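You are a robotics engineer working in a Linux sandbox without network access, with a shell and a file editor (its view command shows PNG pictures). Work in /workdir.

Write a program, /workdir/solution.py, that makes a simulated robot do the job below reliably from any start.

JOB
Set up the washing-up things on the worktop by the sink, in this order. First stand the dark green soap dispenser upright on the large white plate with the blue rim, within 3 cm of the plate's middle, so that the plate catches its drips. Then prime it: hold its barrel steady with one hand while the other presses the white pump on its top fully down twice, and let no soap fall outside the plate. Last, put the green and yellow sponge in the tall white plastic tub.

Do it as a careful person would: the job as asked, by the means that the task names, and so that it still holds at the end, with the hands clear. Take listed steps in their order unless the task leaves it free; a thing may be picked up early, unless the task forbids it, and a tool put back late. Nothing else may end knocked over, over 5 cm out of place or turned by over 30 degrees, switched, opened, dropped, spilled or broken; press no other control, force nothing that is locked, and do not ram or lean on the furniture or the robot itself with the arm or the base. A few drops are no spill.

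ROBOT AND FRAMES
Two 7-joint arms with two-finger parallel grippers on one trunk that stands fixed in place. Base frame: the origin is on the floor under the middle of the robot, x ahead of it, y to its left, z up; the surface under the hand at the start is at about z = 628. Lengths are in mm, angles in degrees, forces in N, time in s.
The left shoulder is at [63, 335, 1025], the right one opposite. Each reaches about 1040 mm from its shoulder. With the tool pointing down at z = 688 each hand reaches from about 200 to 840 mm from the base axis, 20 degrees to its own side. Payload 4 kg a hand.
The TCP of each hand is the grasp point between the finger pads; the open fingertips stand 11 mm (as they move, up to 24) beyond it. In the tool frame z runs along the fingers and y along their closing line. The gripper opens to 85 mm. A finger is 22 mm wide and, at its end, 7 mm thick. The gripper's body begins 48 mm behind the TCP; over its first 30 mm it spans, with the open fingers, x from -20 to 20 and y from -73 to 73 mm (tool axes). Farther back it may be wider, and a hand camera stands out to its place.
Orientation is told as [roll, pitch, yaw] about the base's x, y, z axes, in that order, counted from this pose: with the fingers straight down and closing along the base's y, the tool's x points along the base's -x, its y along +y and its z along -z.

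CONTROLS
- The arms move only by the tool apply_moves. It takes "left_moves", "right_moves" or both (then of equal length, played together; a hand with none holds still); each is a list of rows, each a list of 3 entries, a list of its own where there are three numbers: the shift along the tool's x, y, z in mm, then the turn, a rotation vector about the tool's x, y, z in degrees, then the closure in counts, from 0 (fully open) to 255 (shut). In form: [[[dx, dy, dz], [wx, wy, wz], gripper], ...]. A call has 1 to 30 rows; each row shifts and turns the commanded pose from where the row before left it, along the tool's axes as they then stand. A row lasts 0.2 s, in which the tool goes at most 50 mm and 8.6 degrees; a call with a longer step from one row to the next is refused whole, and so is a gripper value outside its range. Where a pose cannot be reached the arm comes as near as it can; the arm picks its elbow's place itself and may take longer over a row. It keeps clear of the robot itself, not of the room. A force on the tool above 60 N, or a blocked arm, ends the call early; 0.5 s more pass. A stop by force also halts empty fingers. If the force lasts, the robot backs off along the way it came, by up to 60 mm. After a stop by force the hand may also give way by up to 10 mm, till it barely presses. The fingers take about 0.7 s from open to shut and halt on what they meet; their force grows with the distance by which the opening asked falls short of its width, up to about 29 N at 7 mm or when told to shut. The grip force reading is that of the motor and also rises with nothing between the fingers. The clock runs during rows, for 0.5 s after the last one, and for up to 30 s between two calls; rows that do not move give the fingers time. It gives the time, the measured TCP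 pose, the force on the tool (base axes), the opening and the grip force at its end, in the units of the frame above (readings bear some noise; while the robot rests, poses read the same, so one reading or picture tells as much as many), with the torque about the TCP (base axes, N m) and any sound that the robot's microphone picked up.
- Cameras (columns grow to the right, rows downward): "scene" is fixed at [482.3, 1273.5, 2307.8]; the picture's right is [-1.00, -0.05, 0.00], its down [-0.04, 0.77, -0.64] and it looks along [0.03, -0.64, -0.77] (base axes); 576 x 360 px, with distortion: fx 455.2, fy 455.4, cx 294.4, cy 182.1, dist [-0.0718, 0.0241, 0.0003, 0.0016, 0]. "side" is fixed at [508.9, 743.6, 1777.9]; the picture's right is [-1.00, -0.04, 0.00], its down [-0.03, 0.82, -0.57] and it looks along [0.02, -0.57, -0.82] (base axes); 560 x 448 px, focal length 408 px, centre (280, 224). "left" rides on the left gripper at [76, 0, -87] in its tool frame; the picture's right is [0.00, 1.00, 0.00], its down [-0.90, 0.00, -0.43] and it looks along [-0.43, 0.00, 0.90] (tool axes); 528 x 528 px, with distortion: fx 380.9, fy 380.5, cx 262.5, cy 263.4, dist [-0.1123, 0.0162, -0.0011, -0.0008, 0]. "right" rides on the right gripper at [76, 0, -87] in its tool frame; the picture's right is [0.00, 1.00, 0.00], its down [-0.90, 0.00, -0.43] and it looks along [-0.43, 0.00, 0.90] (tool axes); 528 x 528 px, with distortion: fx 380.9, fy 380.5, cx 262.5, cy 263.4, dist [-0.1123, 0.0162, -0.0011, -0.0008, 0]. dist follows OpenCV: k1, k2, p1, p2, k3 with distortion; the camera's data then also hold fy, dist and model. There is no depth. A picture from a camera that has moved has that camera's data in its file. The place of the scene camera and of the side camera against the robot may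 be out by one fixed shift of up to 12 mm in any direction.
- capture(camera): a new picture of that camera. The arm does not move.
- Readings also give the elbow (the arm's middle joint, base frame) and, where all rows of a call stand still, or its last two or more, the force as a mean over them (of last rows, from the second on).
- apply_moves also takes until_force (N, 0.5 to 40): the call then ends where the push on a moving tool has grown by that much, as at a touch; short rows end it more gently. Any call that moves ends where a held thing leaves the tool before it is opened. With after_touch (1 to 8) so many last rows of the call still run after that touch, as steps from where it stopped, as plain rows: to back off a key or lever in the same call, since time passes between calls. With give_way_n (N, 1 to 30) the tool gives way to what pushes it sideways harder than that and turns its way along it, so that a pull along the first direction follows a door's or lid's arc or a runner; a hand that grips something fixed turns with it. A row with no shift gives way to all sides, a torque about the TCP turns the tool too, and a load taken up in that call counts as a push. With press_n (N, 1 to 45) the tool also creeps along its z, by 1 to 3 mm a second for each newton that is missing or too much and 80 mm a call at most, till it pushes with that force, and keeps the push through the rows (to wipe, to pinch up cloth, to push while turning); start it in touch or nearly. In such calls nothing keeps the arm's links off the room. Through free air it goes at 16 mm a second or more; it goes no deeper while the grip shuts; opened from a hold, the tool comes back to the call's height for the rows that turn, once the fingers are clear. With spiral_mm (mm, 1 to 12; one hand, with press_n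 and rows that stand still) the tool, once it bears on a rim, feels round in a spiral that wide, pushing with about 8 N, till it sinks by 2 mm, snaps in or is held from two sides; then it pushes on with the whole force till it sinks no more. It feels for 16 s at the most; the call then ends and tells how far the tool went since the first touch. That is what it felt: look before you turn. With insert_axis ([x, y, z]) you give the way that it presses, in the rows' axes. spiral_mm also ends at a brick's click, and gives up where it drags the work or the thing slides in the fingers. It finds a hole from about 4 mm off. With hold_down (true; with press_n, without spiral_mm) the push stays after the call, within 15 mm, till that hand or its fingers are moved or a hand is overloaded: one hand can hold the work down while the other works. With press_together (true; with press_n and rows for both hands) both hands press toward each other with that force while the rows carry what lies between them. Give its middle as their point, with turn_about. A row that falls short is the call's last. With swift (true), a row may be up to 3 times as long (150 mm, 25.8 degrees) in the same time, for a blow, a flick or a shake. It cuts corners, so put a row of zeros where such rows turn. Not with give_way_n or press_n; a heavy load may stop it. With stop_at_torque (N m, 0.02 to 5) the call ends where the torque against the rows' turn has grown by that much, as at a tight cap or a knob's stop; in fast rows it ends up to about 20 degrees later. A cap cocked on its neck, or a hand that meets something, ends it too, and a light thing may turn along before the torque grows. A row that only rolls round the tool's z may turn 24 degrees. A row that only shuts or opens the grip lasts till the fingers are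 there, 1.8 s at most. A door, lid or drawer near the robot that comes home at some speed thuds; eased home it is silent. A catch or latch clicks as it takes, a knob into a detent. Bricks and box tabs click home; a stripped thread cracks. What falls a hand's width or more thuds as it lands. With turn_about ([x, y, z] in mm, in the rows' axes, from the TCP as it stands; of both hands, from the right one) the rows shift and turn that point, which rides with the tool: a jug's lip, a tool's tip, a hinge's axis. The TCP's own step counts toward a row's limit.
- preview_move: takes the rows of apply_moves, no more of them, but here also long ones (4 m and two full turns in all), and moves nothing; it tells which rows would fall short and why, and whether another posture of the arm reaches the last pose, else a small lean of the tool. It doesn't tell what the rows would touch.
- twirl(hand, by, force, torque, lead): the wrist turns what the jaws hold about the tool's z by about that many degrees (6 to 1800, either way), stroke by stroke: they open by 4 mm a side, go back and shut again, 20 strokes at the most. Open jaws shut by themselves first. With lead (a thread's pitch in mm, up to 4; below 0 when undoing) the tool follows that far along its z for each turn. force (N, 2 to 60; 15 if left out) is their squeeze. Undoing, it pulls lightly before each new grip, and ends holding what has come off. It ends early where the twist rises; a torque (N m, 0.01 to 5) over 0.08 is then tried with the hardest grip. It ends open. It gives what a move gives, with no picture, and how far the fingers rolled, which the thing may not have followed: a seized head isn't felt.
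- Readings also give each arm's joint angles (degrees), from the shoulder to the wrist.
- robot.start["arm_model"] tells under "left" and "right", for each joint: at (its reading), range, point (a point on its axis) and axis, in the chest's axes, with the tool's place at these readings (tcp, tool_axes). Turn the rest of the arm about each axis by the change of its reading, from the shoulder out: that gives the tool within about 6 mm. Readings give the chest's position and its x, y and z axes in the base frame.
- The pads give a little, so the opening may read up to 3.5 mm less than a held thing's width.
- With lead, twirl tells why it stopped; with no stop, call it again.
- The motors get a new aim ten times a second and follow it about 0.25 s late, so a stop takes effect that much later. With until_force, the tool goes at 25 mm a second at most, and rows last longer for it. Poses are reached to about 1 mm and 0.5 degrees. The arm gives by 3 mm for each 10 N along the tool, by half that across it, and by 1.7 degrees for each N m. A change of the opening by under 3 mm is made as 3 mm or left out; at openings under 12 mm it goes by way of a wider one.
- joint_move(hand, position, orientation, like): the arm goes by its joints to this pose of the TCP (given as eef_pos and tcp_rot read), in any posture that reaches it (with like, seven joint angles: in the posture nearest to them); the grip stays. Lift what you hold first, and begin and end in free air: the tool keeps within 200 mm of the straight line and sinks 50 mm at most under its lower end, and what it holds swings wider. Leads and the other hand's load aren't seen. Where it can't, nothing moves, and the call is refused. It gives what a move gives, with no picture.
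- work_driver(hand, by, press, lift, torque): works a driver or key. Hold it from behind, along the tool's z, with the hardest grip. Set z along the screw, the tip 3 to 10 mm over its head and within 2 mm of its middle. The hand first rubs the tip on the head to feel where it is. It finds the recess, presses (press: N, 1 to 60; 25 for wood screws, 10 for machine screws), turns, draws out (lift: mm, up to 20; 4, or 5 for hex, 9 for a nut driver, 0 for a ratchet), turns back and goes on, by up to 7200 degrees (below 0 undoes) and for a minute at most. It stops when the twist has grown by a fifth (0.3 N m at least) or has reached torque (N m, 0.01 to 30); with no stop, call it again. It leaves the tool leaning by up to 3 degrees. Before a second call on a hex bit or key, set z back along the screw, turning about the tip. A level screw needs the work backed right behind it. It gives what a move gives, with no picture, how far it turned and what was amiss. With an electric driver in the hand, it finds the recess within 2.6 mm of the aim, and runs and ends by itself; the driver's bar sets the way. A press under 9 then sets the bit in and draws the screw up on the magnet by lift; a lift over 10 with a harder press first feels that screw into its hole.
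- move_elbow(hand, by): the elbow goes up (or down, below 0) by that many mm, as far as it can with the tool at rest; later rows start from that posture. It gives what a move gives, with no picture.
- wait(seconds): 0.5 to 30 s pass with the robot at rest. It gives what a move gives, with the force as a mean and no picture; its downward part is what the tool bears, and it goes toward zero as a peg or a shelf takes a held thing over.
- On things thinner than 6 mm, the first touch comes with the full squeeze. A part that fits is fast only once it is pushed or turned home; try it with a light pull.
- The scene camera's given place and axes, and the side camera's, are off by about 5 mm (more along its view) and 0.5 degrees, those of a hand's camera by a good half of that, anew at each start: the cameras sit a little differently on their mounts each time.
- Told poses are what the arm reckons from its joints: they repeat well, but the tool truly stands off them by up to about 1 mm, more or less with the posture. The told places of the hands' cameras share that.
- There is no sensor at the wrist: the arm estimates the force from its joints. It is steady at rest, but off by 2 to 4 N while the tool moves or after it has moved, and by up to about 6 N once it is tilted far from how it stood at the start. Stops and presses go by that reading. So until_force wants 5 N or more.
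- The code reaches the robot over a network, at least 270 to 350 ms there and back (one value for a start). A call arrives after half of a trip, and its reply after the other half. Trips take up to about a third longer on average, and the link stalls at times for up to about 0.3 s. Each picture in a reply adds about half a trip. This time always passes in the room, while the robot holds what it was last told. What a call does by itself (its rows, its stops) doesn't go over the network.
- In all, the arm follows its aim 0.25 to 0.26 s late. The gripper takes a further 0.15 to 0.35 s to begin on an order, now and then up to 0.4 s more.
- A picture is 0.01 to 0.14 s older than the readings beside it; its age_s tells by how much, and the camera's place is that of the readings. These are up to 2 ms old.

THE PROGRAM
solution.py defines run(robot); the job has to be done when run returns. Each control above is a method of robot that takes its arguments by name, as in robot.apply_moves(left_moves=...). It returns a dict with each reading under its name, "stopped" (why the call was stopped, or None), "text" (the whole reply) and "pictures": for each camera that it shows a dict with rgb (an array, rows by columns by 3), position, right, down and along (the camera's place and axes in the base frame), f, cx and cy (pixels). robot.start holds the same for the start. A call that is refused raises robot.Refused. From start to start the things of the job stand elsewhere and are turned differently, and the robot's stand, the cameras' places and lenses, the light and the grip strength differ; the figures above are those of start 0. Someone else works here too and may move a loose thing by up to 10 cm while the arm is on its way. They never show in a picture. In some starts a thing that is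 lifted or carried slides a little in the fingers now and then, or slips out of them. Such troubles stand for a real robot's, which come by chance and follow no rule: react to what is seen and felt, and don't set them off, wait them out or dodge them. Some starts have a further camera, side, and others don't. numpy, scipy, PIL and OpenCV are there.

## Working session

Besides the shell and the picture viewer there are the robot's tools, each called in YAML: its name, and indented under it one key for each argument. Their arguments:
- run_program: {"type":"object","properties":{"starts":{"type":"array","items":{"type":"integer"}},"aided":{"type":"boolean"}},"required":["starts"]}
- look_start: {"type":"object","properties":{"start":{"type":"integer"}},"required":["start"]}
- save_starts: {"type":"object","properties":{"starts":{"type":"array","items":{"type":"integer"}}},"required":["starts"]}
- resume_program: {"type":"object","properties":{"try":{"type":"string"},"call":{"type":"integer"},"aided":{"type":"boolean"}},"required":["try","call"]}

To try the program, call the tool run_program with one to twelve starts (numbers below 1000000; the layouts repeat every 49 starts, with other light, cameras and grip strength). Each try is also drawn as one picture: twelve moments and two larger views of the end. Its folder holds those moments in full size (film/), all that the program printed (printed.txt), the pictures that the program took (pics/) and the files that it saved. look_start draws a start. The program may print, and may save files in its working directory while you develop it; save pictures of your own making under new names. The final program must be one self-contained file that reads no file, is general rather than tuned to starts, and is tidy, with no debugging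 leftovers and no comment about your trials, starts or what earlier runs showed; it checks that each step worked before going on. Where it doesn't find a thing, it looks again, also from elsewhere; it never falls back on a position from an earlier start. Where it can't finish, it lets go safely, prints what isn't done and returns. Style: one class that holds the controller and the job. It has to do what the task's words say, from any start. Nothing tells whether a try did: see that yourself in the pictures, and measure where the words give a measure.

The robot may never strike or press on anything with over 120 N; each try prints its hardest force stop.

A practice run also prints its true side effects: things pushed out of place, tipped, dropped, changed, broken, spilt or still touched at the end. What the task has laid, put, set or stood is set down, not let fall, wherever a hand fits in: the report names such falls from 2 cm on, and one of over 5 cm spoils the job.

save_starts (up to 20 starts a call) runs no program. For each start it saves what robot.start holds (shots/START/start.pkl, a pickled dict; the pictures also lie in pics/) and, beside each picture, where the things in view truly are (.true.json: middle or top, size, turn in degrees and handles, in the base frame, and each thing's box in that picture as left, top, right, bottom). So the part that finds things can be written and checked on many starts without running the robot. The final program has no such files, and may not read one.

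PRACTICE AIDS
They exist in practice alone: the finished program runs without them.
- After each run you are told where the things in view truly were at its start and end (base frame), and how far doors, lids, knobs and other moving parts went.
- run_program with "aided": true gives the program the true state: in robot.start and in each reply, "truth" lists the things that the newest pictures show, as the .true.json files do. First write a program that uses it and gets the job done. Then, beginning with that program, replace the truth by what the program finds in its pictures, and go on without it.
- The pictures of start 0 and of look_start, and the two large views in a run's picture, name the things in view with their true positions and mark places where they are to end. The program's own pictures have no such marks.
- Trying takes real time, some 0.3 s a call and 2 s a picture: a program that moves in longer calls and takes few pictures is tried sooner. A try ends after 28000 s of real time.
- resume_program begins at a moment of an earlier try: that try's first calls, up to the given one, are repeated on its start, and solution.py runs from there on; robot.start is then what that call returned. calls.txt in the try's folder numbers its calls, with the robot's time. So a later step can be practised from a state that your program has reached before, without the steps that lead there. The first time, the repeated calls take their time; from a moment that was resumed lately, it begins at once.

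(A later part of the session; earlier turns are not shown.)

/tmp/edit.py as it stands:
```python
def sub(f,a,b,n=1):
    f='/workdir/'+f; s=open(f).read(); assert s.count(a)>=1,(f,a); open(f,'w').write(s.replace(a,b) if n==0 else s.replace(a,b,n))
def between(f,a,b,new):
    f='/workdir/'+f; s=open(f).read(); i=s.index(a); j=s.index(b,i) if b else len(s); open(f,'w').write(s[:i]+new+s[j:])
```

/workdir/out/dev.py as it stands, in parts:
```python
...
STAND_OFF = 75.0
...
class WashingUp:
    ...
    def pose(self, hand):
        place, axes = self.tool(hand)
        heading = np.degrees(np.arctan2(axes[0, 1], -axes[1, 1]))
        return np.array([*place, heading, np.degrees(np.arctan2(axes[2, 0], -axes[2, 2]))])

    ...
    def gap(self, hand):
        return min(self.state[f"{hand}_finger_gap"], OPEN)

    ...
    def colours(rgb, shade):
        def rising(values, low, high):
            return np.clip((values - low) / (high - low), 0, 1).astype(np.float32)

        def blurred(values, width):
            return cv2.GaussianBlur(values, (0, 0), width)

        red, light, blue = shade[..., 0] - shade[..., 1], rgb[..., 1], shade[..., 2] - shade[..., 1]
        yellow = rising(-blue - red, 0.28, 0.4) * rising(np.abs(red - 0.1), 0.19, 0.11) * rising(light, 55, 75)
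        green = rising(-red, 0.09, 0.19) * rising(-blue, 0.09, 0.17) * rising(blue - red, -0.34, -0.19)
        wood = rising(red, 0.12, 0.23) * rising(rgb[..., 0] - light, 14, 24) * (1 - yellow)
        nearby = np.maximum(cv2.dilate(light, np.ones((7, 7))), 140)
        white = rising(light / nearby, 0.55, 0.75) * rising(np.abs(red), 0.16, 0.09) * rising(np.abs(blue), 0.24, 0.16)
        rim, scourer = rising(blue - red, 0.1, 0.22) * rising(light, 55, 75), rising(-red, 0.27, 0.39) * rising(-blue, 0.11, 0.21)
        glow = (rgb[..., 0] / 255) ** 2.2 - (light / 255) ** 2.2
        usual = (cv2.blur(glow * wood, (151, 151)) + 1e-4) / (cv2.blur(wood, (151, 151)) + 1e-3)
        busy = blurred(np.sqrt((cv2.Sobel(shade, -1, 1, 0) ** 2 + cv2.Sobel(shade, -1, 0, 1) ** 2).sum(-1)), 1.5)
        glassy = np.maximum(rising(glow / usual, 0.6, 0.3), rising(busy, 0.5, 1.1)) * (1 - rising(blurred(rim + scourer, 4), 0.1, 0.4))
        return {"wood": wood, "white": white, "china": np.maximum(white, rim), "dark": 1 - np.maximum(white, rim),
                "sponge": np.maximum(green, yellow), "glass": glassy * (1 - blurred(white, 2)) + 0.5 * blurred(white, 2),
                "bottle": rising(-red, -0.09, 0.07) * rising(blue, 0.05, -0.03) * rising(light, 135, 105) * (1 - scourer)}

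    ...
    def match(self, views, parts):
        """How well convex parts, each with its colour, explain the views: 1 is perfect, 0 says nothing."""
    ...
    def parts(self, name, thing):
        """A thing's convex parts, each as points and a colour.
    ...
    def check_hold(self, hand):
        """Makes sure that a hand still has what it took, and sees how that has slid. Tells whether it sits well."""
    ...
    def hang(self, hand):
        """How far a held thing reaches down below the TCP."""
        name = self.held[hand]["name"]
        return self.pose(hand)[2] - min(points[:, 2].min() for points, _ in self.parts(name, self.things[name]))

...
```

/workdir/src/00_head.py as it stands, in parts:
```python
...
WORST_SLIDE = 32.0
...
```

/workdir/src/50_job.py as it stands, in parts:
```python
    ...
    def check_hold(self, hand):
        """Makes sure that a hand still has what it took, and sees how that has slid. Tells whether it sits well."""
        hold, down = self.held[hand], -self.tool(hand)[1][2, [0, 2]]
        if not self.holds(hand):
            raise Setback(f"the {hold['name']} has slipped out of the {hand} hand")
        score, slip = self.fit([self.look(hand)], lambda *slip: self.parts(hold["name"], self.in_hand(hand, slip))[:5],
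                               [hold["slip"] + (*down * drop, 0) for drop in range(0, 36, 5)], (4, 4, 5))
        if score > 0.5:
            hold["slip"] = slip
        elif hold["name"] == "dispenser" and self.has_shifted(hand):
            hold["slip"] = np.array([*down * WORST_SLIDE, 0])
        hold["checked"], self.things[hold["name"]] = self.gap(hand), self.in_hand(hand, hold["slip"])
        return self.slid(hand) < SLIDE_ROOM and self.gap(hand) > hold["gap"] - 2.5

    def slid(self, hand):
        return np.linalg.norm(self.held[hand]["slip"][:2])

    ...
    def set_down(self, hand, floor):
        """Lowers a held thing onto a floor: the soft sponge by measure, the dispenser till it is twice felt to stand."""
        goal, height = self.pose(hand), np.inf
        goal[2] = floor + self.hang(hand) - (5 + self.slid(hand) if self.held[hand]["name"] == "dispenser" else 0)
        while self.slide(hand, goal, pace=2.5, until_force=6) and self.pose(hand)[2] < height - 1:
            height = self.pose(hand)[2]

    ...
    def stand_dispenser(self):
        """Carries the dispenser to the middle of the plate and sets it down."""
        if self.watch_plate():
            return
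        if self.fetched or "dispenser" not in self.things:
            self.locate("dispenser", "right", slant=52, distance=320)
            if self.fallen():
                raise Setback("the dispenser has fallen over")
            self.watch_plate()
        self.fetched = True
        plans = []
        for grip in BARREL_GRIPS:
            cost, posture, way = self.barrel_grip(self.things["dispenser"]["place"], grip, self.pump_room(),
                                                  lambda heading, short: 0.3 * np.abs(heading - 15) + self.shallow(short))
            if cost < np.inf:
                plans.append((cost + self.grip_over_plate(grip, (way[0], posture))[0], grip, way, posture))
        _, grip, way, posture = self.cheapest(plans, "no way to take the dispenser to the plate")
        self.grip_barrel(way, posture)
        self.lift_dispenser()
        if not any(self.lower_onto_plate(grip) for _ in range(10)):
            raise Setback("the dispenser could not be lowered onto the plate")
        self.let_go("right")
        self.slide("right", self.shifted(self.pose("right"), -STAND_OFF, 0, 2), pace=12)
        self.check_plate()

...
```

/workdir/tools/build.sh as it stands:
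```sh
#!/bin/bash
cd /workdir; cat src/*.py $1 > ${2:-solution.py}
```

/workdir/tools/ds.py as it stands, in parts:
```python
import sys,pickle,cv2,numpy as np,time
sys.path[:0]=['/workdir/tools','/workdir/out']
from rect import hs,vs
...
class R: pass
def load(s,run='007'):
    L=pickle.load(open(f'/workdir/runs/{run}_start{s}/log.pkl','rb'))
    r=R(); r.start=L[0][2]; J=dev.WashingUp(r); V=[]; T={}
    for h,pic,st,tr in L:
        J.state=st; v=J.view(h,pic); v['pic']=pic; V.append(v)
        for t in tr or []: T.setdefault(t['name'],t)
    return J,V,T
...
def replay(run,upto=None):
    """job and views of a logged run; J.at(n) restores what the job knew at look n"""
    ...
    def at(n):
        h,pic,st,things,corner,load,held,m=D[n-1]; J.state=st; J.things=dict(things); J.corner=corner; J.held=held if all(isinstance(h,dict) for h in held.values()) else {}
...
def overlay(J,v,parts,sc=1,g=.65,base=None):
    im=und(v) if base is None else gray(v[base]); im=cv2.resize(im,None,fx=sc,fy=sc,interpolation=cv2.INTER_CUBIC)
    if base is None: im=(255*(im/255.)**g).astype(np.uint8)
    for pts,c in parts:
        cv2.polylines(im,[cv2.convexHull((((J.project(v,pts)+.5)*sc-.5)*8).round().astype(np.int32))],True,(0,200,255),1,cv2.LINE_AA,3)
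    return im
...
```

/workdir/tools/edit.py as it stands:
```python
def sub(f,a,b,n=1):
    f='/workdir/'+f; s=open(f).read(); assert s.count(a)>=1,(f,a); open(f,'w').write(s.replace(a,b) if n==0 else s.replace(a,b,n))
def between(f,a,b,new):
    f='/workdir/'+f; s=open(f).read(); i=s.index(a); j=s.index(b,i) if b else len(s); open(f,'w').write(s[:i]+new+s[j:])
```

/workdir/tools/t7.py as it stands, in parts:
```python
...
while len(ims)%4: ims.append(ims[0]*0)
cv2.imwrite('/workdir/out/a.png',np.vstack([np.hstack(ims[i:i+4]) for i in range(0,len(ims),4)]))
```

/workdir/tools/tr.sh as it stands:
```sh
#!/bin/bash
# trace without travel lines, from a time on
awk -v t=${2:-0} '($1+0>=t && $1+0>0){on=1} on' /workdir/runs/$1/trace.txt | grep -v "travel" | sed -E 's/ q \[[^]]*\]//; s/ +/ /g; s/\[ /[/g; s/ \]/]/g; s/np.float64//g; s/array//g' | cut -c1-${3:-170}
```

```bash
cd /workdir; tools/tr.sh 023_start226 190 150 | head -32; echo; tools/tr.sh 022_start224 195 150 | head -16;  grep -n -B1 "slip" runs/023_start226/trace.txt | grep look;  grep -n -B1 "slip" runs/022_start224/trace.txt | grep look
```

```text
look 19 left
 find sponge True [334.3 213.5 826.] 0.9 (74, ([0., 0., 1.]))
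196.3 stand_up/grip_from_above/set_gap l [328.5 190.3 912.6 -106.5 -37.8] F [-1.3, -0.2, -3.8] g 85.3 0.0 
198.9 stand_up/grip_from_above/slide l [327.7 191.6 837. -106.6 -38.3] F [0.3, -1.7, -2.1] g 85.3 0.1 
201.4 grip_from_above/take_hold/set_gap l [328.3 191.3 837.8 -106.6 -38.3] F [-0.5, -1.8, 0.0] g 51.8 5.5 
203.0 stand_up/grip_from_above/slide l [328.1 191.8 862. -106.6 -38.3] F [-0.5, -0.8, -3.5] g 50.8 4.3 
look 20 left
 slip [0.6 4.7 9.] 0.74 hang 42.5 True
208.2 stand_up/carry/slide l [364.4 215.1 916.7 -108.3 6.1] F [0.1, 0.3, -1.1] g 50.8 4.6 
211.6 stand_up/carry/slide l [380.5 232.8 905.7 -106.6 51.5] F [-0.1, -2.8, 1.2] g 50.8 5.0 
look 21 left
 slip [-59. 68.9 10.6] 0.54 hang 158.3 False
215.6 stand_up/set_down/slide l [380.3 233.3 936.8 -106.6 51.5] F [1.4, -1.6, 1.1] g 50.8 4.5 
219.0 stand_up/set_down/slide l [380.6 232.6 968.4 -106.6 51.5] F [-0.5, -1.1, 3.0] g 50.8 4.3 
220.4 stand_up/let_go/set_gap l [380.1 231.9 968.5 -106.6 51.4] F [-0.4, -0.4, 0.8] g 82.8 0.0 
223.2 stand_sponge/stand_up/slide l [398.4 290.4 899.3 -106.7 51.5] F [-1.9, -2.3, 2.2] g 82.8 0.1 
224.2 stand_sponge/stand_up/set_gap l [398.3 290.6 898.9 -106.6 51.5] F [-1.9, -2.3, 2.2] g 82.8 0.0 
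look 22 left
 find tub True [758.5 26.8 810.] 0.89 
look 23 left
 find sponge True [377.8 226.4 856.5] 0.86 (0, ([1., 0., 0.]))
look 24 left
 find sponge True [379. 226.7 856.5] 0.87 (0, ([1., 0., 0.]))
245.3 put_sponge_in_tub/grip_from_above/set_gap l [377.7 226.3 978.1 -16.9 11.8] F [-2.2, -0.6, -1.1] g 51.8 0.1 
247.7 put_sponge_in_tub/grip_from_above/slide l [379.3 226.9 907.7 -16.9 12.2] F [-1.0, -0.4, 0.2] g 51.8 0.1 
249.3 grip_from_above/take_hold/set_gap l [379.3 226.9 908. -16.9 12.3] F [-1.0, -0.5, 0.7] g 20.9 6.2 
250.9 put_sponge_in_tub/grip_from_above/slide l [379.3 226.5 933.9 -16.9 12.3] F [-3.2, -1.7, -1.2] g 20.9 6.5 
look 25 left
 slip [-2.7 2.7 1.] 0.79 hang 101.7 True
255.4 put_sponge_in_tub/carry/slide l [536.9 136. 1036.3 -14.8 21.2] F [-3.2, 0.4, -2.2] g 20.9 5.6 
258.4 put_sponge_in_tub/carry/slide l [736.7 34. 1060.4 -17. 27.3] F [-0.6, 1.1, -2.8] g 20.9 5.5 
look 26 left

195.6 stand_up/grip_from_above/slide l [352.7 97.9 837.6 -85.2 -20.4] F [-0.2, 0.8, 1.1] g 85.0 0.0 
197.8 grip_from_above/take_hold/set_gap l [353.3 97.6 839.2 -85.2 -20.1] F [-0.4, 1.2, 4.6] g 48.6 7.7 
199.4 stand_up/grip_from_above/slide l [352.9 97.2 862.8 -85.2 -20.] F [-0.2, 1.3, 0.8] g 50.8 4.8 
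look 21 left
 slip [-1.1 9.9 -2.3] 0.83 hang 39.5 True
204.9 stand_up/carry/slide l [358.1 109.2 914.6 -95. 22.8] F [1.7, -0.7, -1.6] g 50.8 4.5 
208.8 stand_up/carry/slide l [356.1 139.6 902.8 -105.1 70.2] F [2.5, -1.6, 0.3] g 50.8 4.4 
look 22 left
 slip [-22.8 22.2 4.2] 0.59 hang 92.4 False
210.4 stand_up/set_down/slide l [356. 139.5 902.8 -105.2 70.1] F [2.5, -1.4, 0.0] g 50.8 5.4 
212.1 stand_up/let_go/set_gap l [356. 139.5 902.7 -105.2 70.3] F [2.9, -0.5, 0.7] g 82.9 0.1 
214.3 stand_sponge/stand_up/slide l [372.8 197.3 898.3 -105.1 70.1] F [3.0, -1.3, 0.1] g 82.9 0.0 
215.9 stand_sponge/stand_up/set_gap l [372.7 196.9 898.6 -105.1 69.6] F [3.2, -1.6, -0.8] g 85.0 0.0 
look 23 left
 find tub True [728.6 182.6 810.] 0.93 
look 24 left
38-look 10 right
47-look 12 right
116-look 20 left
120-look 21 left
142-look 25 left
146-look 26 left
38-look 10 right
42-look 11 right
49-look 13 right
120-look 21 left
124-look 22 left
145-look 26 left
149-look 27 left
```

```bash
cd /workdir; cat > tools/t8.py <<'EOF'
import sys; sys.path.insert(0,'/workdir/tools')
from ds import *
ims=[]
cases=[(a.split(':')[0],int(a.split(':')[1])) for a in sys.argv[1:]]
for run,n in cases:
    J,V=replay(run,n); J.at(n); h=V[n]['hand']; J.look=lambda h:V[n]
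    J.held[h].setdefault('checked',J.gap(h)); nm=J.held[h]['name']
    prior=J.match([V[n]],J.parts(nm,J.things[nm])[:5])
    g=J.check_hold(h); P=J.parts(nm,J.things[nm])
    print(run,n,g,J.held[h]['slip'],round(J.match([V[n]],P[:5]),2),'prior',round(prior,2),round(J.hang(h),1),J.gap(h))
    ims.append(cv2.resize(overlay(J,V[n],P,1,.8)[30:570,30:570],None,fx=.7,fy=.7,interpolation=cv2.INTER_AREA))
    m=((V[n]['sponge' if nm=='sponge' else 'bottle']+1)*127).astype(np.uint8)
    ims.append(cv2.resize(cv2.cvtColor(m,cv2.COLOR_GRAY2BGR)[30:570,30:570],None,fx=.7,fy=.7,interpolation=cv2.INTER_AREA))
while len(ims)%4: ims.append(ims[0]*0)
cv2.imwrite('/workdir/out/a.png',np.vstack([np.hstack(ims[i:i+4]) for i in range(0,len(ims),4)]))
EOF
tools/build.sh "" out/dev.py; python tools/t8.py 023_start226:20 023_start226:21 022_start224:21 022_start224:22
```

```text
023_start226 20 True [0.6 4.7 9. ] 0.74 prior 0.57 42.5 50.8
023_start226 21 False [-59.   68.9  10.6] 0.54 prior 0.32 158.3 50.8
022_start224 21 True [-1.1  9.9 -2.3] 0.83 prior 0.65 39.5 50.8
022_start224 22 False [-22.8  22.2   4.2] 0.59 prior 0.42 92.4 50.8
```

View /workdir/out/a.png

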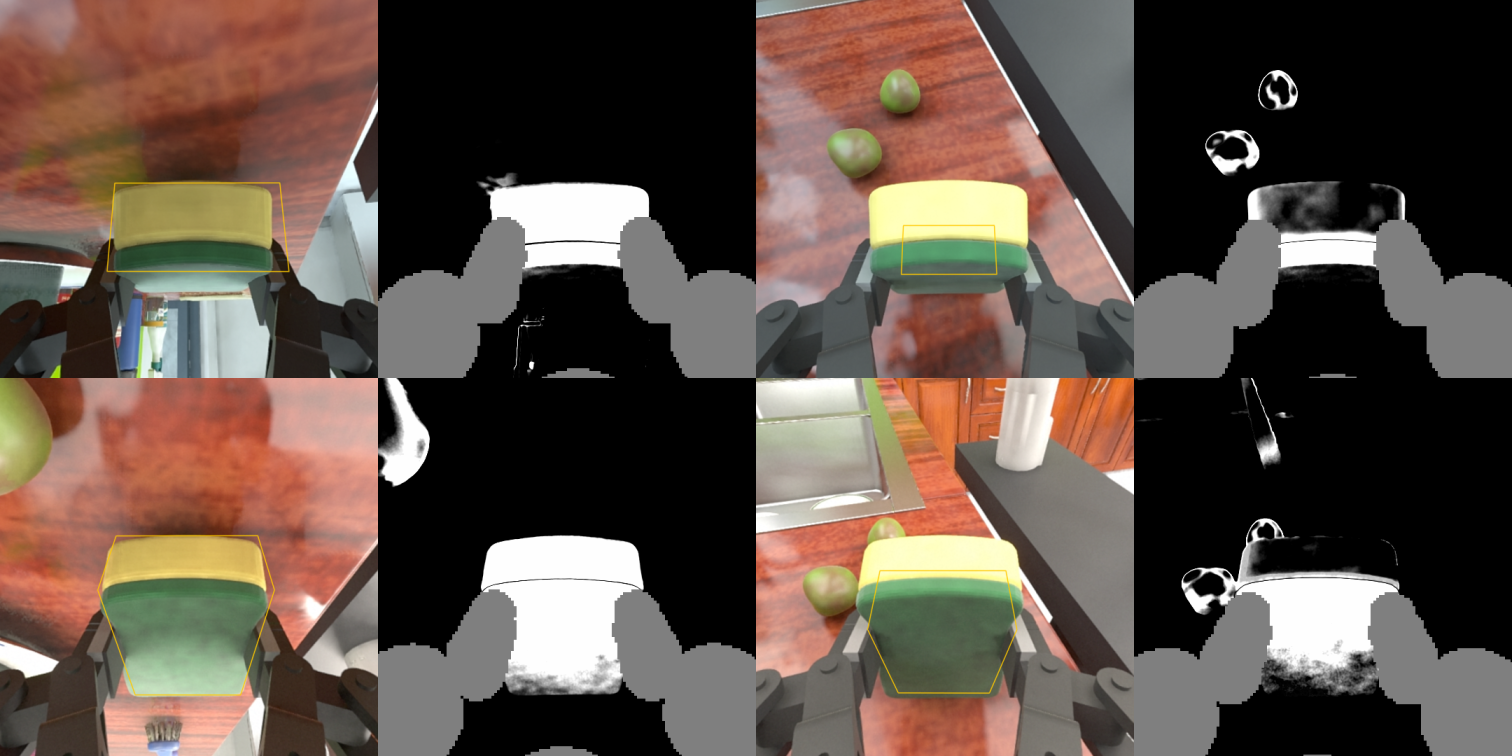

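```bash
cd /workdir; python - <<'EOF'
import pickle,numpy as np
for f,pts in (('023_start226/look21',[(290,260),(300,220),(280,330)]),('022_start224/look22',[(240,260),(250,200),(245,320)]),('023_start225/look21',[(290,260),(260,260),(240,260)])):
    hand,pic,*_=pickle.load(open(f'runs/{f}.pkl','rb'))
    im=pic['rgb']
    print(f,[im[r-2:r+3,c-2:c+3].reshape(-1,3).mean(0).round() for r,c in pts])
    px=im.reshape(-1,3).astype(float)
    y=px[(px[:,:2].min(1)>235)&(px[:,2]<215)]
    print(len(y),np.percentile(y,[5,25,50,75,95],axis=0).T if len(y) else '')
EOF
cat tools/ds.py | head -60; cat tools/reg.py
```

```text
023_start226/look21 [array([255., 255., 170.]), array([255., 255., 172.]), array([255., 255., 176.])]
17007 [[253. 255. 255. 255. 255.]
 [253. 255. 255. 255. 255.]
 [145. 166. 171. 174. 180.]]
022_start224/look22 [array([254., 254., 185.]), array([254., 254., 189.]), array([254., 254., 186.])]
12876 [[253. 254. 255. 255. 255.]
 [252. 254. 255. 255. 255.]
 [133. 177. 185. 189. 194.]]
023_start225/look21 [array([ 70., 146., 106.]), array([249., 255., 190.]), array([249., 255., 182.])]
10643 [[243. 247. 249. 250. 252.]
 [252. 254. 255. 255. 255.]
 [169. 180. 184. 188. 193.]]
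import sys,pickle,cv2,numpy as np,time
sys.path[:0]=['/workdir/tools','/workdir/out']
from rect import hs,vs
import dev
np.set_printoptions(precision=1,suppress=True,linewidth=170)
STARTS=(5,46,31,37,21,1,9,32,23,67,89,124)
class R: pass
def load(s,run='007'):
    L=pickle.load(open(f'/workdir/runs/{run}_start{s}/log.pkl','rb'))
    r=R(); r.start=L[0][2]; J=dev.WashingUp(r); V=[]; T={}
    for h,pic,st,tr in L:
        J.state=st; v=J.view(h,pic); v['pic']=pic; V.append(v)
        for t in tr or []: T.setdefault(t['name'],t)
    return J,V,T
def und(v):
    p=v['pic']; K=np.array([[p['f'],0,p['cx']],[0,p['fy'],p['cy']],[0,0,1]])
    g=cv2.initUndistortRectifyMap(K,p['dist'],None,dev.PINHOLE,(600,600),cv2.CV_32FC1)
    return cv2.remap(p['rgb'][:,:,::-1].copy(),*g,cv2.INTER_LINEAR)
def gray(m): return np.repeat(((m+1)*127).astype(np.uint8)[...,None],3,2)
import glob
def replay(run,upto=None):
    """job and views of a logged run; J.at(n) restores what the job knew at look n"""
    fs=sorted(glob.glob(f'/workdir/runs/{run}/look*.pkl'))[:upto]; D=[pickle.load(open(f,'rb')) for f in fs]
    r=R(); r.start=D[0][2] if 'arm_model' in D[0][2] else pickle.load(open('/workdir/shots/0/start.pkl','rb')); J=dev.WashingUp(r); V={}
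    def at(n):
        h,pic,st,things,corner,load,held,m=D[n-1]; J.state=st; J.things=dict(things); J.corner=corner; J.held=held if all(isinstance(h,dict) for h in held.values()) else {}
    for n,d in enumerate(D,1):
        at(n); V[n]=J.view(d[0],d[1]); V[n]['pic']=d[1]
    J.at=at
    return J,V
def overlay(J,v,parts,sc=1,g=.65,base=None):
    im=und(v) if base is None else gray(v[base]); im=cv2.resize(im,None,fx=sc,fy=sc,interpolation=cv2.INTER_CUBIC)
    if base is None: im=(255*(im/255.)**g).astype(np.uint8)
    for pts,c in parts:
        cv2.polylines(im,[cv2.convexHull((((J.project(v,pts)+.5)*sc-.5)*8).round().astype(np.int32))],True,(0,200,255),1,cv2.LINE_AA,3)
    return im
from scipy.spatial.transform import Rotation
def disp(x,y,z,yaw): return {'place':np.array([x,y,z],float),'axes':Rotation.from_euler('z',yaw-90,degrees=True).as_matrix()}
"""replays the finds of logged runs with the present code and compares"""
import sys,re; sys.path.insert(0,'/workdir/tools')
from ds import *
from collections import defaultdict
def one(run):
    L=open(f'/workdir/runs/{run}/trace.txt').read().splitlines()
    fs=sorted(glob.glob(f'/workdir/runs/{run}/look*.pkl')); D=[pickle.load(open(f,'rb')) for f in fs]
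    r=R(); r.start=D[0][2]; J=dev.WashingUp(r); V=[]; out=[]; survey=True
    for l in L:
        if l.startswith('look'):
            n=int(l.split()[1]); h,pic,st,things,corner,_,held,m=D[n-1]
            if things and 'plate' in things and n>7: survey=False
            J.state=st; J.things=dict(things); J.corner=corner; V.append(J.view(h,pic))
            if not survey: V=V[-1:]
            first=True
        elif l.startswith('  find') or l.startswith('  on plate'):
            if survey and first: J.find_corner(V); first=False
            num=[float(x) for x in re.findall(r'-?\d+\.?\d*',l.replace('float64',''))]
            if l.startswith('  find'):
                name=l.split()[1]; was='True' in l; ok=J.find(name,V); t=J.things.get(name)
            else:
                name='onplate'; was=len(num)>2; t=J.find_on_plate(V[-1]); ok=bool(t)
            out.append((run,n,name+'*'*survey,was,ok,num[3] if was else 0,t['score'] if ok else 0,np.linalg.norm(t['place'][:2]-num[:2]) if ok and was else 0))
    return out
if __name__=='__main__':
    from multiprocessing import Pool
    runs=[p.split('/')[-1] for a in sys.argv[1:] for p in sorted(glob.glob(f'/workdir/runs/{a}*'))]
    S=defaultdict(list)
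    for out in Pool(2).imap(one,runs):
        for o in out:
            if o[3]!=o[4] or o[7]>3: print(o[:5],np.round(o[5:],2))
            if o[3] and o[4]: S[o[2]].append(o[5:])
    for k,v in S.items():
        v=np.array(v); print(k,len(v),'old min/med %.2f %.2f new %.2f %.2f shift %.1f'%(v[:,0].min(),np.median(v[:,0]),v[:,1].min(),np.median(v[:,1]),v[:,2].mean()))
```

```bash
cd /workdir/tools; cat > e.py <<'EOF'
from edit import *
sub('src/40_see.py','''        green = rising(''','''        yellow = np.maximum(yellow, rising(light, 232, 246) * rising(-blue, 0.12, 0.2) * rising(np.abs(red), 0.16, 0.1))
        green = rising(''')
f='src/50_job.py'
sub(f,'''-STAND_OFF, 0, 2), pace=12)''','''-STAND_OFF, 0, 7), pace=12)''')
EOF
python e.py; cd ..; tools/build.sh "" out/dev.py; cat > tools/t9.py <<'EOF'
"""in-hand fits of the sponge, replayed"""
import sys,re; sys.path.insert(0,'/workdir/tools')
from ds import *
def one(run):
    L=open(f'/workdir/runs/{run}/trace.txt').read().splitlines()
    ns=[(int(a.split()[1]),b) for a,b in zip(L,L[1:]) if a.startswith('look') and 'left' in a and b.startswith('  slip')]
    J,V=replay(run,ns[-1][0]); out=run
    for n,b in ns:
        J.at(n); J.look=lambda h:V[n]; hold=J.held['left']; hold.setdefault('checked',J.gap('left'))
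        if hold['name']!='sponge': continue
        J.check_hold('left'); sc=J.match([V[n]],J.parts('sponge',J.things['sponge']))
        out+=' | %d %s %.2f h%d (%s)'%(n,np.round(hold['slip']).astype(int),sc,J.hang('left'),b.split('hang')[1].split()[0])
    return re.sub(r' +',' ',out)
if __name__=='__main__':
    from multiprocessing import Pool
    runs=[p.split('/')[-1] for a in sys.argv[1:] for p in sorted(glob.glob(f'/workdir/runs/{a}*'))]
    for o in Pool(2).imap(one,runs): print(o,flush=True)
EOF
python tools/t9.py 021 022 023
```

```text
021_start209 | 21 [0 5 1] 0.86 h34 (34.7) | 22 [0 2 1] 0.83 h54 (54.7) | 26 [-3 3 1] 0.79 h102 (102.5) | 27 [-7 4 2] 0.79 h109 (109.6)
021_start210 | 21 [ 6 -2 -1] 0.81 h24 (24.2) | 22 [ 3 0 -1] 0.84 h75 (75.8) | 26 [ 0 2 -1] 0.79 h101 (101.4) | 27 [ 2 2 -2] 0.80 h104 (103.5)
021_start212 | 20 [ 0 17 15] 0.76 h58 (56.5) | 21 [ 3 15 16] 0.78 h75 (75.3) | 25 [ 1 3 -2] 0.79 h101 (101.7) | 26 [ 3 2 -3] 0.79 h103 (103.7)
021_start213 | 20 [ 0 11 7] 0.74 h45 (45.3) | 21 [ 1 14 11] 0.77 h77 (77.1) | 25 [-4 4 2] 0.80 h103 (103.9) | 26 [-5 4 1] 0.80 h109 (109.1)
021_start215 | 20 [ 1 9 -3] 0.82 h38 (39.7) | 21 [ 2 4 -1] 0.74 h64 (64.6) | 25 [-4 4 1] 0.80 h103 (103.9) | 26 [-3 5 1] 0.81 h108 (108.7)
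021_start216 | 25 [ 2 19 28] 0.77 h74 (44.8) | 26 [-1 14 12] 0.82 h78 (78.3) | 30 [ 0 2 -1] 0.77 h100 (100.5) | 31 [ 5 -1 -4] 0.73 h97 (97.7)
021_start218 | 20 [1 4 0] 0.85 h33 (33.4) | 21 [1 4 0] 0.75 h64 (64.8) | 25 [-4 4 2] 0.81 h103 (103.7) | 26 [-2 3 1] 0.80 h102 (102.1)
021_start220 | 20 [ 1 14 19] 0.67 h60 (43.9) | 21 [ 1 8 10] 0.75 h73 (73.4) | 25 [-5 4 1] 0.82 h103 (103.8) | 26 [-4 4 1] 0.82 h108 (108.3)
021_start221 | 20 [ 1 2 -2] 0.88 h30 (30.2) | 21 [-1 3 0] 0.83 h74 (74.8) | 28 [ 2 1 -1] 0.83 h100 (100.6) | 29 [1 3 0] 0.87 h106 (106.5)
021_start223 | 20 [-2 11 -3] 0.80 h40 (40.1) | 21 [-2 10 -4] 0.84 h69 (70.0) | 25 [-3 3 1] 0.79 h102 (102.0) | 26 [-5 3 1] 0.80 h107 (107.9)
021_start224 | 20 [-1 8 -1] 0.83 h37 (37.7) | 21 [-1 11 -1] 0.68 h68 (68.1) | 25 [-5 3 1] 0.79 h103 (103.2) | 26 [-5 4 2] 0.80 h104 (104.3)
021_start52 | 20 [ 1 17 25] 0.79 h69 (50.9) | 21 [ 0 13 13] 0.81 h76 (76.9) | 25 [-3 3 1] 0.79 h102 (102.8) | 26 [-4 2 1] 0.78 h107 (107.1)
022_start215 | 21 [ 1 8 -2] 0.83 h38 (38.4) | 22 [ 2 3 -1] 0.75 h63 (63.9) | 26 [-4 4 1] 0.80 h103 (103.5) | 27 [-3 3 0] 0.81 h107 (107.4)
022_start218 | 21 [1 3 0] 0.85 h33 (33.2) | 22 [1 3 0] 0.76 h64 (64.2) | 26 [-4 4 1] 0.81 h104 (104.6) | 27 [-4 4 1] 0.81 h103 (103.5)
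022_start221 | 20 [ 1 2 -2] 0.88 h29 (29.3) | 21 [-3 5 2] 0.83 h74 (74.8) | 25 [0 2 0] 0.84 h101 (101.3) | 26 [ 3 1 -2] 0.85 h105 (105.7)
022_start224 | 21 [-1 10 -2] 0.83 h39 (39.5) | 22 [-1 13 -2] 0.68 h70 (92.4) | 26 [-4 3 2] 0.80 h103 (103.9) | 27 [-4 4 2] 0.79 h104 (103.5)
022_start52 | 20 [ 2 17 25] 0.78 h69 (69.3) | 21 [ 2 18 24] 0.82 h74 (74.6) | 25 [-1 2 1] 0.80 h101 (101.5) | 26 [-2 2 0] 0.78 h106 (106.5)
023_start225 | 20 [-2 10 -2] 0.81 h39 (39.0) | 21 [-2 11 -6] 0.83 h71 (76.8) | 25 [-5 6 1] 0.78 h105 (105.9) | 26 [-3 5 1] 0.81 h109 (109.7)
023_start226 | 20 [1 5 9] 0.74 h42 (42.5) | 21 [ 0 11 11] 0.81 h76 (158.3) | 25 [-3 3 1] 0.79 h101 (101.7) | 26 [-2 3 1] 0.79 h106 (106.6)
023_start229 | 31 [-2 15 12] 0.85 h52 (52.7) | 32 [-1 15 12] 0.84 h79 (79.1) | 36 [-1 4 -1] 0.83 h103 (103.2) | 37 [ 0 3 -1] 0.81 h106 (106.8) | 42 [-5 5 1] 0.79 h105 (105.1) | 43 [-4 4 1] 0.78 h103 (103.6)
023_start230 | 20 [ 0 10 -4] 0.84 h41 (41.8) | 21 [ 1 9 -4] 0.82 h67 (67.9) | 25 [ 2 2 -1] 0.80 h101 (101.5) | 26 [-1 4 0] 0.83 h106 (107.0)
Still running in the background as job /tmp/bash_jobs.1000/d992621ea105 (pid 7319).
```

```bash
cd /workdir; cat /tmp/bash_jobs.1000/d992621ea105/rc 2>/dev/null; tail -n 8 /tmp/bash_jobs.1000/d992621ea105/stdout; cat /tmp/bash_jobs.1000/d992621ea105/stderr | tail; grep -n "yellow" src/40_see.py; grep -n "STAND_OFF, 0" src/50_job.py; nproc
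```

```text
022_start218 | 21 [1 3 0] 0.85 h33 (33.2) | 22 [1 3 0] 0.76 h64 (64.2) | 26 [-4 4 1] 0.81 h104 (104.6) | 27 [-4 4 1] 0.81 h103 (103.5)
022_start221 | 20 [ 1 2 -2] 0.88 h29 (29.3) | 21 [-3 5 2] 0.83 h74 (74.8) | 25 [0 2 0] 0.84 h101 (101.3) | 26 [ 3 1 -2] 0.85 h105 (105.7)
022_start224 | 21 [-1 10 -2] 0.83 h39 (39.5) | 22 [-1 13 -2] 0.68 h70 (92.4) | 26 [-4 3 2] 0.80 h103 (103.9) | 27 [-4 4 2] 0.79 h104 (103.5)
022_start52 | 20 [ 2 17 25] 0.78 h69 (69.3) | 21 [ 2 18 24] 0.82 h74 (74.6) | 25 [-1 2 1] 0.80 h101 (101.5) | 26 [-2 2 0] 0.78 h106 (106.5)
023_start225 | 20 [-2 10 -2] 0.81 h39 (39.0) | 21 [-2 11 -6] 0.83 h71 (76.8) | 25 [-5 6 1] 0.78 h105 (105.9) | 26 [-3 5 1] 0.81 h109 (109.7)
023_start226 | 20 [1 5 9] 0.74 h42 (42.5) | 21 [ 0 11 11] 0.81 h76 (158.3) | 25 [-3 3 1] 0.79 h101 (101.7) | 26 [-2 3 1] 0.79 h106 (106.6)
023_start229 | 31 [-2 15 12] 0.85 h52 (52.7) | 32 [-1 15 12] 0.84 h79 (79.1) | 36 [-1 4 -1] 0.83 h103 (103.2) | 37 [ 0 3 -1] 0.81 h106 (106.8) | 42 [-5 5 1] 0.79 h105 (105.1) | 43 [-4 4 1] 0.78 h103 (103.6)
023_start230 | 20 [ 0 10 -4] 0.84 h41 (41.8) | 21 [ 1 9 -4] 0.82 h67 (67.9) | 25 [ 2 2 -1] 0.80 h101 (101.5) | 26 [-1 4 0] 0.83 h106 (107.0)
41:        yellow = rising(-blue - red, 0.28, 0.4) * rising(np.abs(red - 0.1), 0.19, 0.11) * rising(light, 55, 75)
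42:        yellow = np.maximum(yellow, rising(light, 232, 246) * rising(-blue, 0.12, 0.2) * rising(np.abs(red), 0.16, 0.1))
44:        wood = rising(red, 0.12, 0.23) * rising(rgb[..., 0] - light, 14, 24) * (1 - yellow)
53:                "sponge": np.maximum(green, yellow), "glass": glassy * (1 - blurred(white, 2)) + 0.5 * blurred(white, 2),
329:        self.slide("right", self.shifted(self.pose("right"), -STAND_OFF, 0, 7), pace=12)
2
```

```bash
cd /workdir; ps aux | grep t9.py | grep -v grep | wc -l; cd tools; cat > e.py <<'EOF'
from edit import *
f='src/50_job.py'
sub(f,'''        if score > 0.5:
            hold["slip"] = slip
''','''        if score > 0.5 and np.linalg.norm(slip[:2]) < WORST_SLIDE + 10:
            hold["slip"] = slip
''')
sub(f,'''        """Lowers a held thing onto a floor: the soft sponge by measure, the dispenser till it is twice felt to stand."""
        goal, height = self.pose(hand), np.inf
        goal[2] = floor + self.hang(hand) - (5 + self.slid(hand) if self.held[hand]["name"] == "dispenser" else 0)
''','''        """Lowers a held thing till it is twice felt to stand on a floor, or has surely reached it."""
        goal, height = self.pose(hand), np.inf
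        doubt = self.slid(hand) + 5 if self.held[hand]["name"] == "dispenser" else self.slid(hand) / 2
        goal[2] = floor + self.hang(hand) - doubt
''')
EOF
python e.py; cd ..; awk 'length>120{print FILENAME":"FNR": "length}' src/*.py | wc -l;  awk 'length>120{print FILENAME":"FNR":"$0}' src/*.py | sed 's#src/##'
```

```text
3
39
20_room.py:46:        return np.concatenate([self.placed(self.hand_balls(self.gap(hand)), place, axes), self.arm_balls(hand, joints)], -2)
20_room.py:83:            room["boxes"] = [*np.add(BOXES[("worktop" in without):], (*self.corner, WORKTOP)), *UNSEEN[:self.clutter is None]]
30_move.py:188:        """Along ways that begin where the hand is: clearance from the room and from the bags, and how unworkable each is."""
30_move.py:207:            exposed = np.all((ways[..., :2] > basin[0]) & (ways[..., :2] < basin[1]), -1) | (ways[..., 0] < self.corner[0] + 30)
30_move.py:212:        return not self.slide(hand, *self.route(start, goal, np.array([70, 70, 25, 20, 4.0]), judge), pace=25, heed=heed)
40_see.py:10:        lens = np.array([[picture["f"], 0, picture["cx"]], [0, picture.get("fy", picture["f"]), picture["cy"]], [0, 0, 1]])
40_see.py:29:        self.casts[hand].extend(ratios[(pixels.max(1) < 250) & (pixels[:, 1] > 130) & (np.abs(np.log(ratios)).max(1) < 0.22)])
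40_see.py:47:        rim, scourer = rising(blue - red, 0.1, 0.22) * rising(light, 55, 75), rising(-red, 0.27, 0.39) * rising(-blue, 0.11, 0.21)
40_see.py:51:        glassy = np.maximum(rising(glow / usual, 0.6, 0.3), rising(busy, 0.5, 1.1)) * (1 - rising(blurred(rim + scourer, 4), 0.1, 0.4))
40_see.py:53:                "sponge": np.maximum(green, yellow), "glass": glassy * (1 - blurred(white, 2)) + 0.5 * blurred(white, 2),
40_see.py:54:                "bottle": rising(-red, -0.09, 0.07) * rising(blue, 0.05, -0.03) * rising(light, 135, 105) * (1 - scourer)}
40_see.py:66:            self.mount_score[hand] += np.sqrt(np.abs(cv2.remap(across, spots, None, cv2.INTER_LINEAR).mean(1))) * len(points)
40_see.py:92:            for *centre, radius in balls if hand == view["hand"] else [*balls, *self.arm_balls(hand, self.joints(hand))]:
40_see.py:140:                                          options={"initial_simplex": simplex, "xatol": 0.2, "fatol": 1e-3, "maxfev": 150})
45_find.py:8:            wood = [sum(self.sample(view, "wood", points + side * np.eye(3)[order[0]]) for view in views) for side in (-4, 4)]
45_find.py:37:            parts = [(self.turned(BARREL), None if thing["axes"][2, 2] > 0.7 else "bottle"), (self.turned([(34, 55), (34, 85), (12, 110)]), "bottle"),
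45_find.py:38:                     (self.turned(COLLAR), "bottle"), (self.turned(STEM), "white"), (self.turned(HEAD), "white"), (tube, "white")]
45_find.py:89:        score, best = self.fit(views, lambda *guess: self.parts("dispenser", posed(*guess))[:-1], seeds, 4 * np.array(steps))
45_find.py:98:        score, best = self.fit_dispenser(views, self.standing, self.seeds(views, "bottle", region, WORKTOP + 85, 36), (2, 2))
45_find.py:140:            self.clutter.append((*middle, np.linalg.norm(points[group] - middle, axis=1).max() + 4, WORKTOP, WORKTOP + 40))
50_job.py:6:        views = [self.view(hand, self.robot.start["pictures"][hand]) for hand in HANDS if self.state is self.robot.start]
50_job.py:20:        missing = [name for name in ("plate", "dispenser", "tub", "sponge", "glass", "bowl") if not self.find(name, views)]
50_job.py:64:        return self.find(name, [self.look(hand)]) and np.linalg.norm(self.things[name]["place"] - before["place"]) < within
50_job.py:72:        self.held[hand] = {"name": name, "gap": expected, "checked": self.gap(hand), "rest": self.pose(hand), "slip": np.zeros(3),
50_job.py:134:        if away > 10 and (pose[2] - self.hang(hand) > WORKTOP + PLATE_HEIGHT - 7 or np.min(pose[:2] - self.corner) < 35):
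50_job.py:159:        poses = np.stack(np.broadcast_arrays(place[0] + ahead, place[1] + aside, WORKTOP + SPONGE[0] / 2 * (name == "sponge"),
50_job.py:164:        cost = 0.25 * np.hypot(ahead, aside) + 0.2 * np.abs(turn) + 2 * np.maximum(42 - free, 0) + 2 * np.maximum(90 - inward, 0)
50_job.py:168:        corners = np.stack([self.shifted(poses, up=25), poses, self.shifted(poses, -60 * np.sign(grip[4] + tip), 0, 20)], 1)
50_job.py:186:        way = self.cheapest([self.standing_place(hand, name, self.pose(hand), tip, gap)], f"no place to stand the {name}")[2]
50_job.py:207:        return self.choose("right", corners, self.hand_balls(OPEN), room, cost_of(heading, short) + grip[2], 12, -2, after)
50_job.py:268:        if not self.check_hold("right") and np.linalg.norm(self.pose("right")[:2] - self.things["plate"]["place"][:2]) > 210:
50_job.py:303:            poses = np.stack(np.broadcast_arrays(*(foot + np.outer(height, axis)).T, heading, lean + np.sign(tip) * pitch), -1)
50_job.py:305:            grips.append((hand, poses, 2 * (height - 54) + abs(lean + 20) + self.shallow(short), tip - np.sign(tip) * pitch))
50_job.py:321:                                                  lambda heading, short: 0.3 * np.abs(heading - 15) + self.shallow(short))
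50_job.py:345:        plan = self.choose("left", corners, self.hand_balls(55), self.obstacles("left", ["dispenser", "bags"]), cost, 15, 4)
50_job.py:446:        top = self.placed(np.array([(-22, 0, 14, 10), (22, 0, 14, 10.0)]), np.zeros(3), self.axes(np.array([0, 0, 0, 0, lean])).T)
50_job.py:448:                           self.obstacles("left", ["sponge", "bags"]), tilt + 0.25 * short ** 2 + ahead + 0.15 * np.abs(turn), 4, 1.5, after)
50_job.py:467:            cost, posture, way = self.choose("left", corners, self.hand_balls(SPONGE[2] + 20), room, 0.5 * abs(lean), 15, 3)
50_job.py:542:        steps = (("the dispenser is not on the plate", self.on_plate), ("the dispenser is not primed", self.strokes == 2),
```

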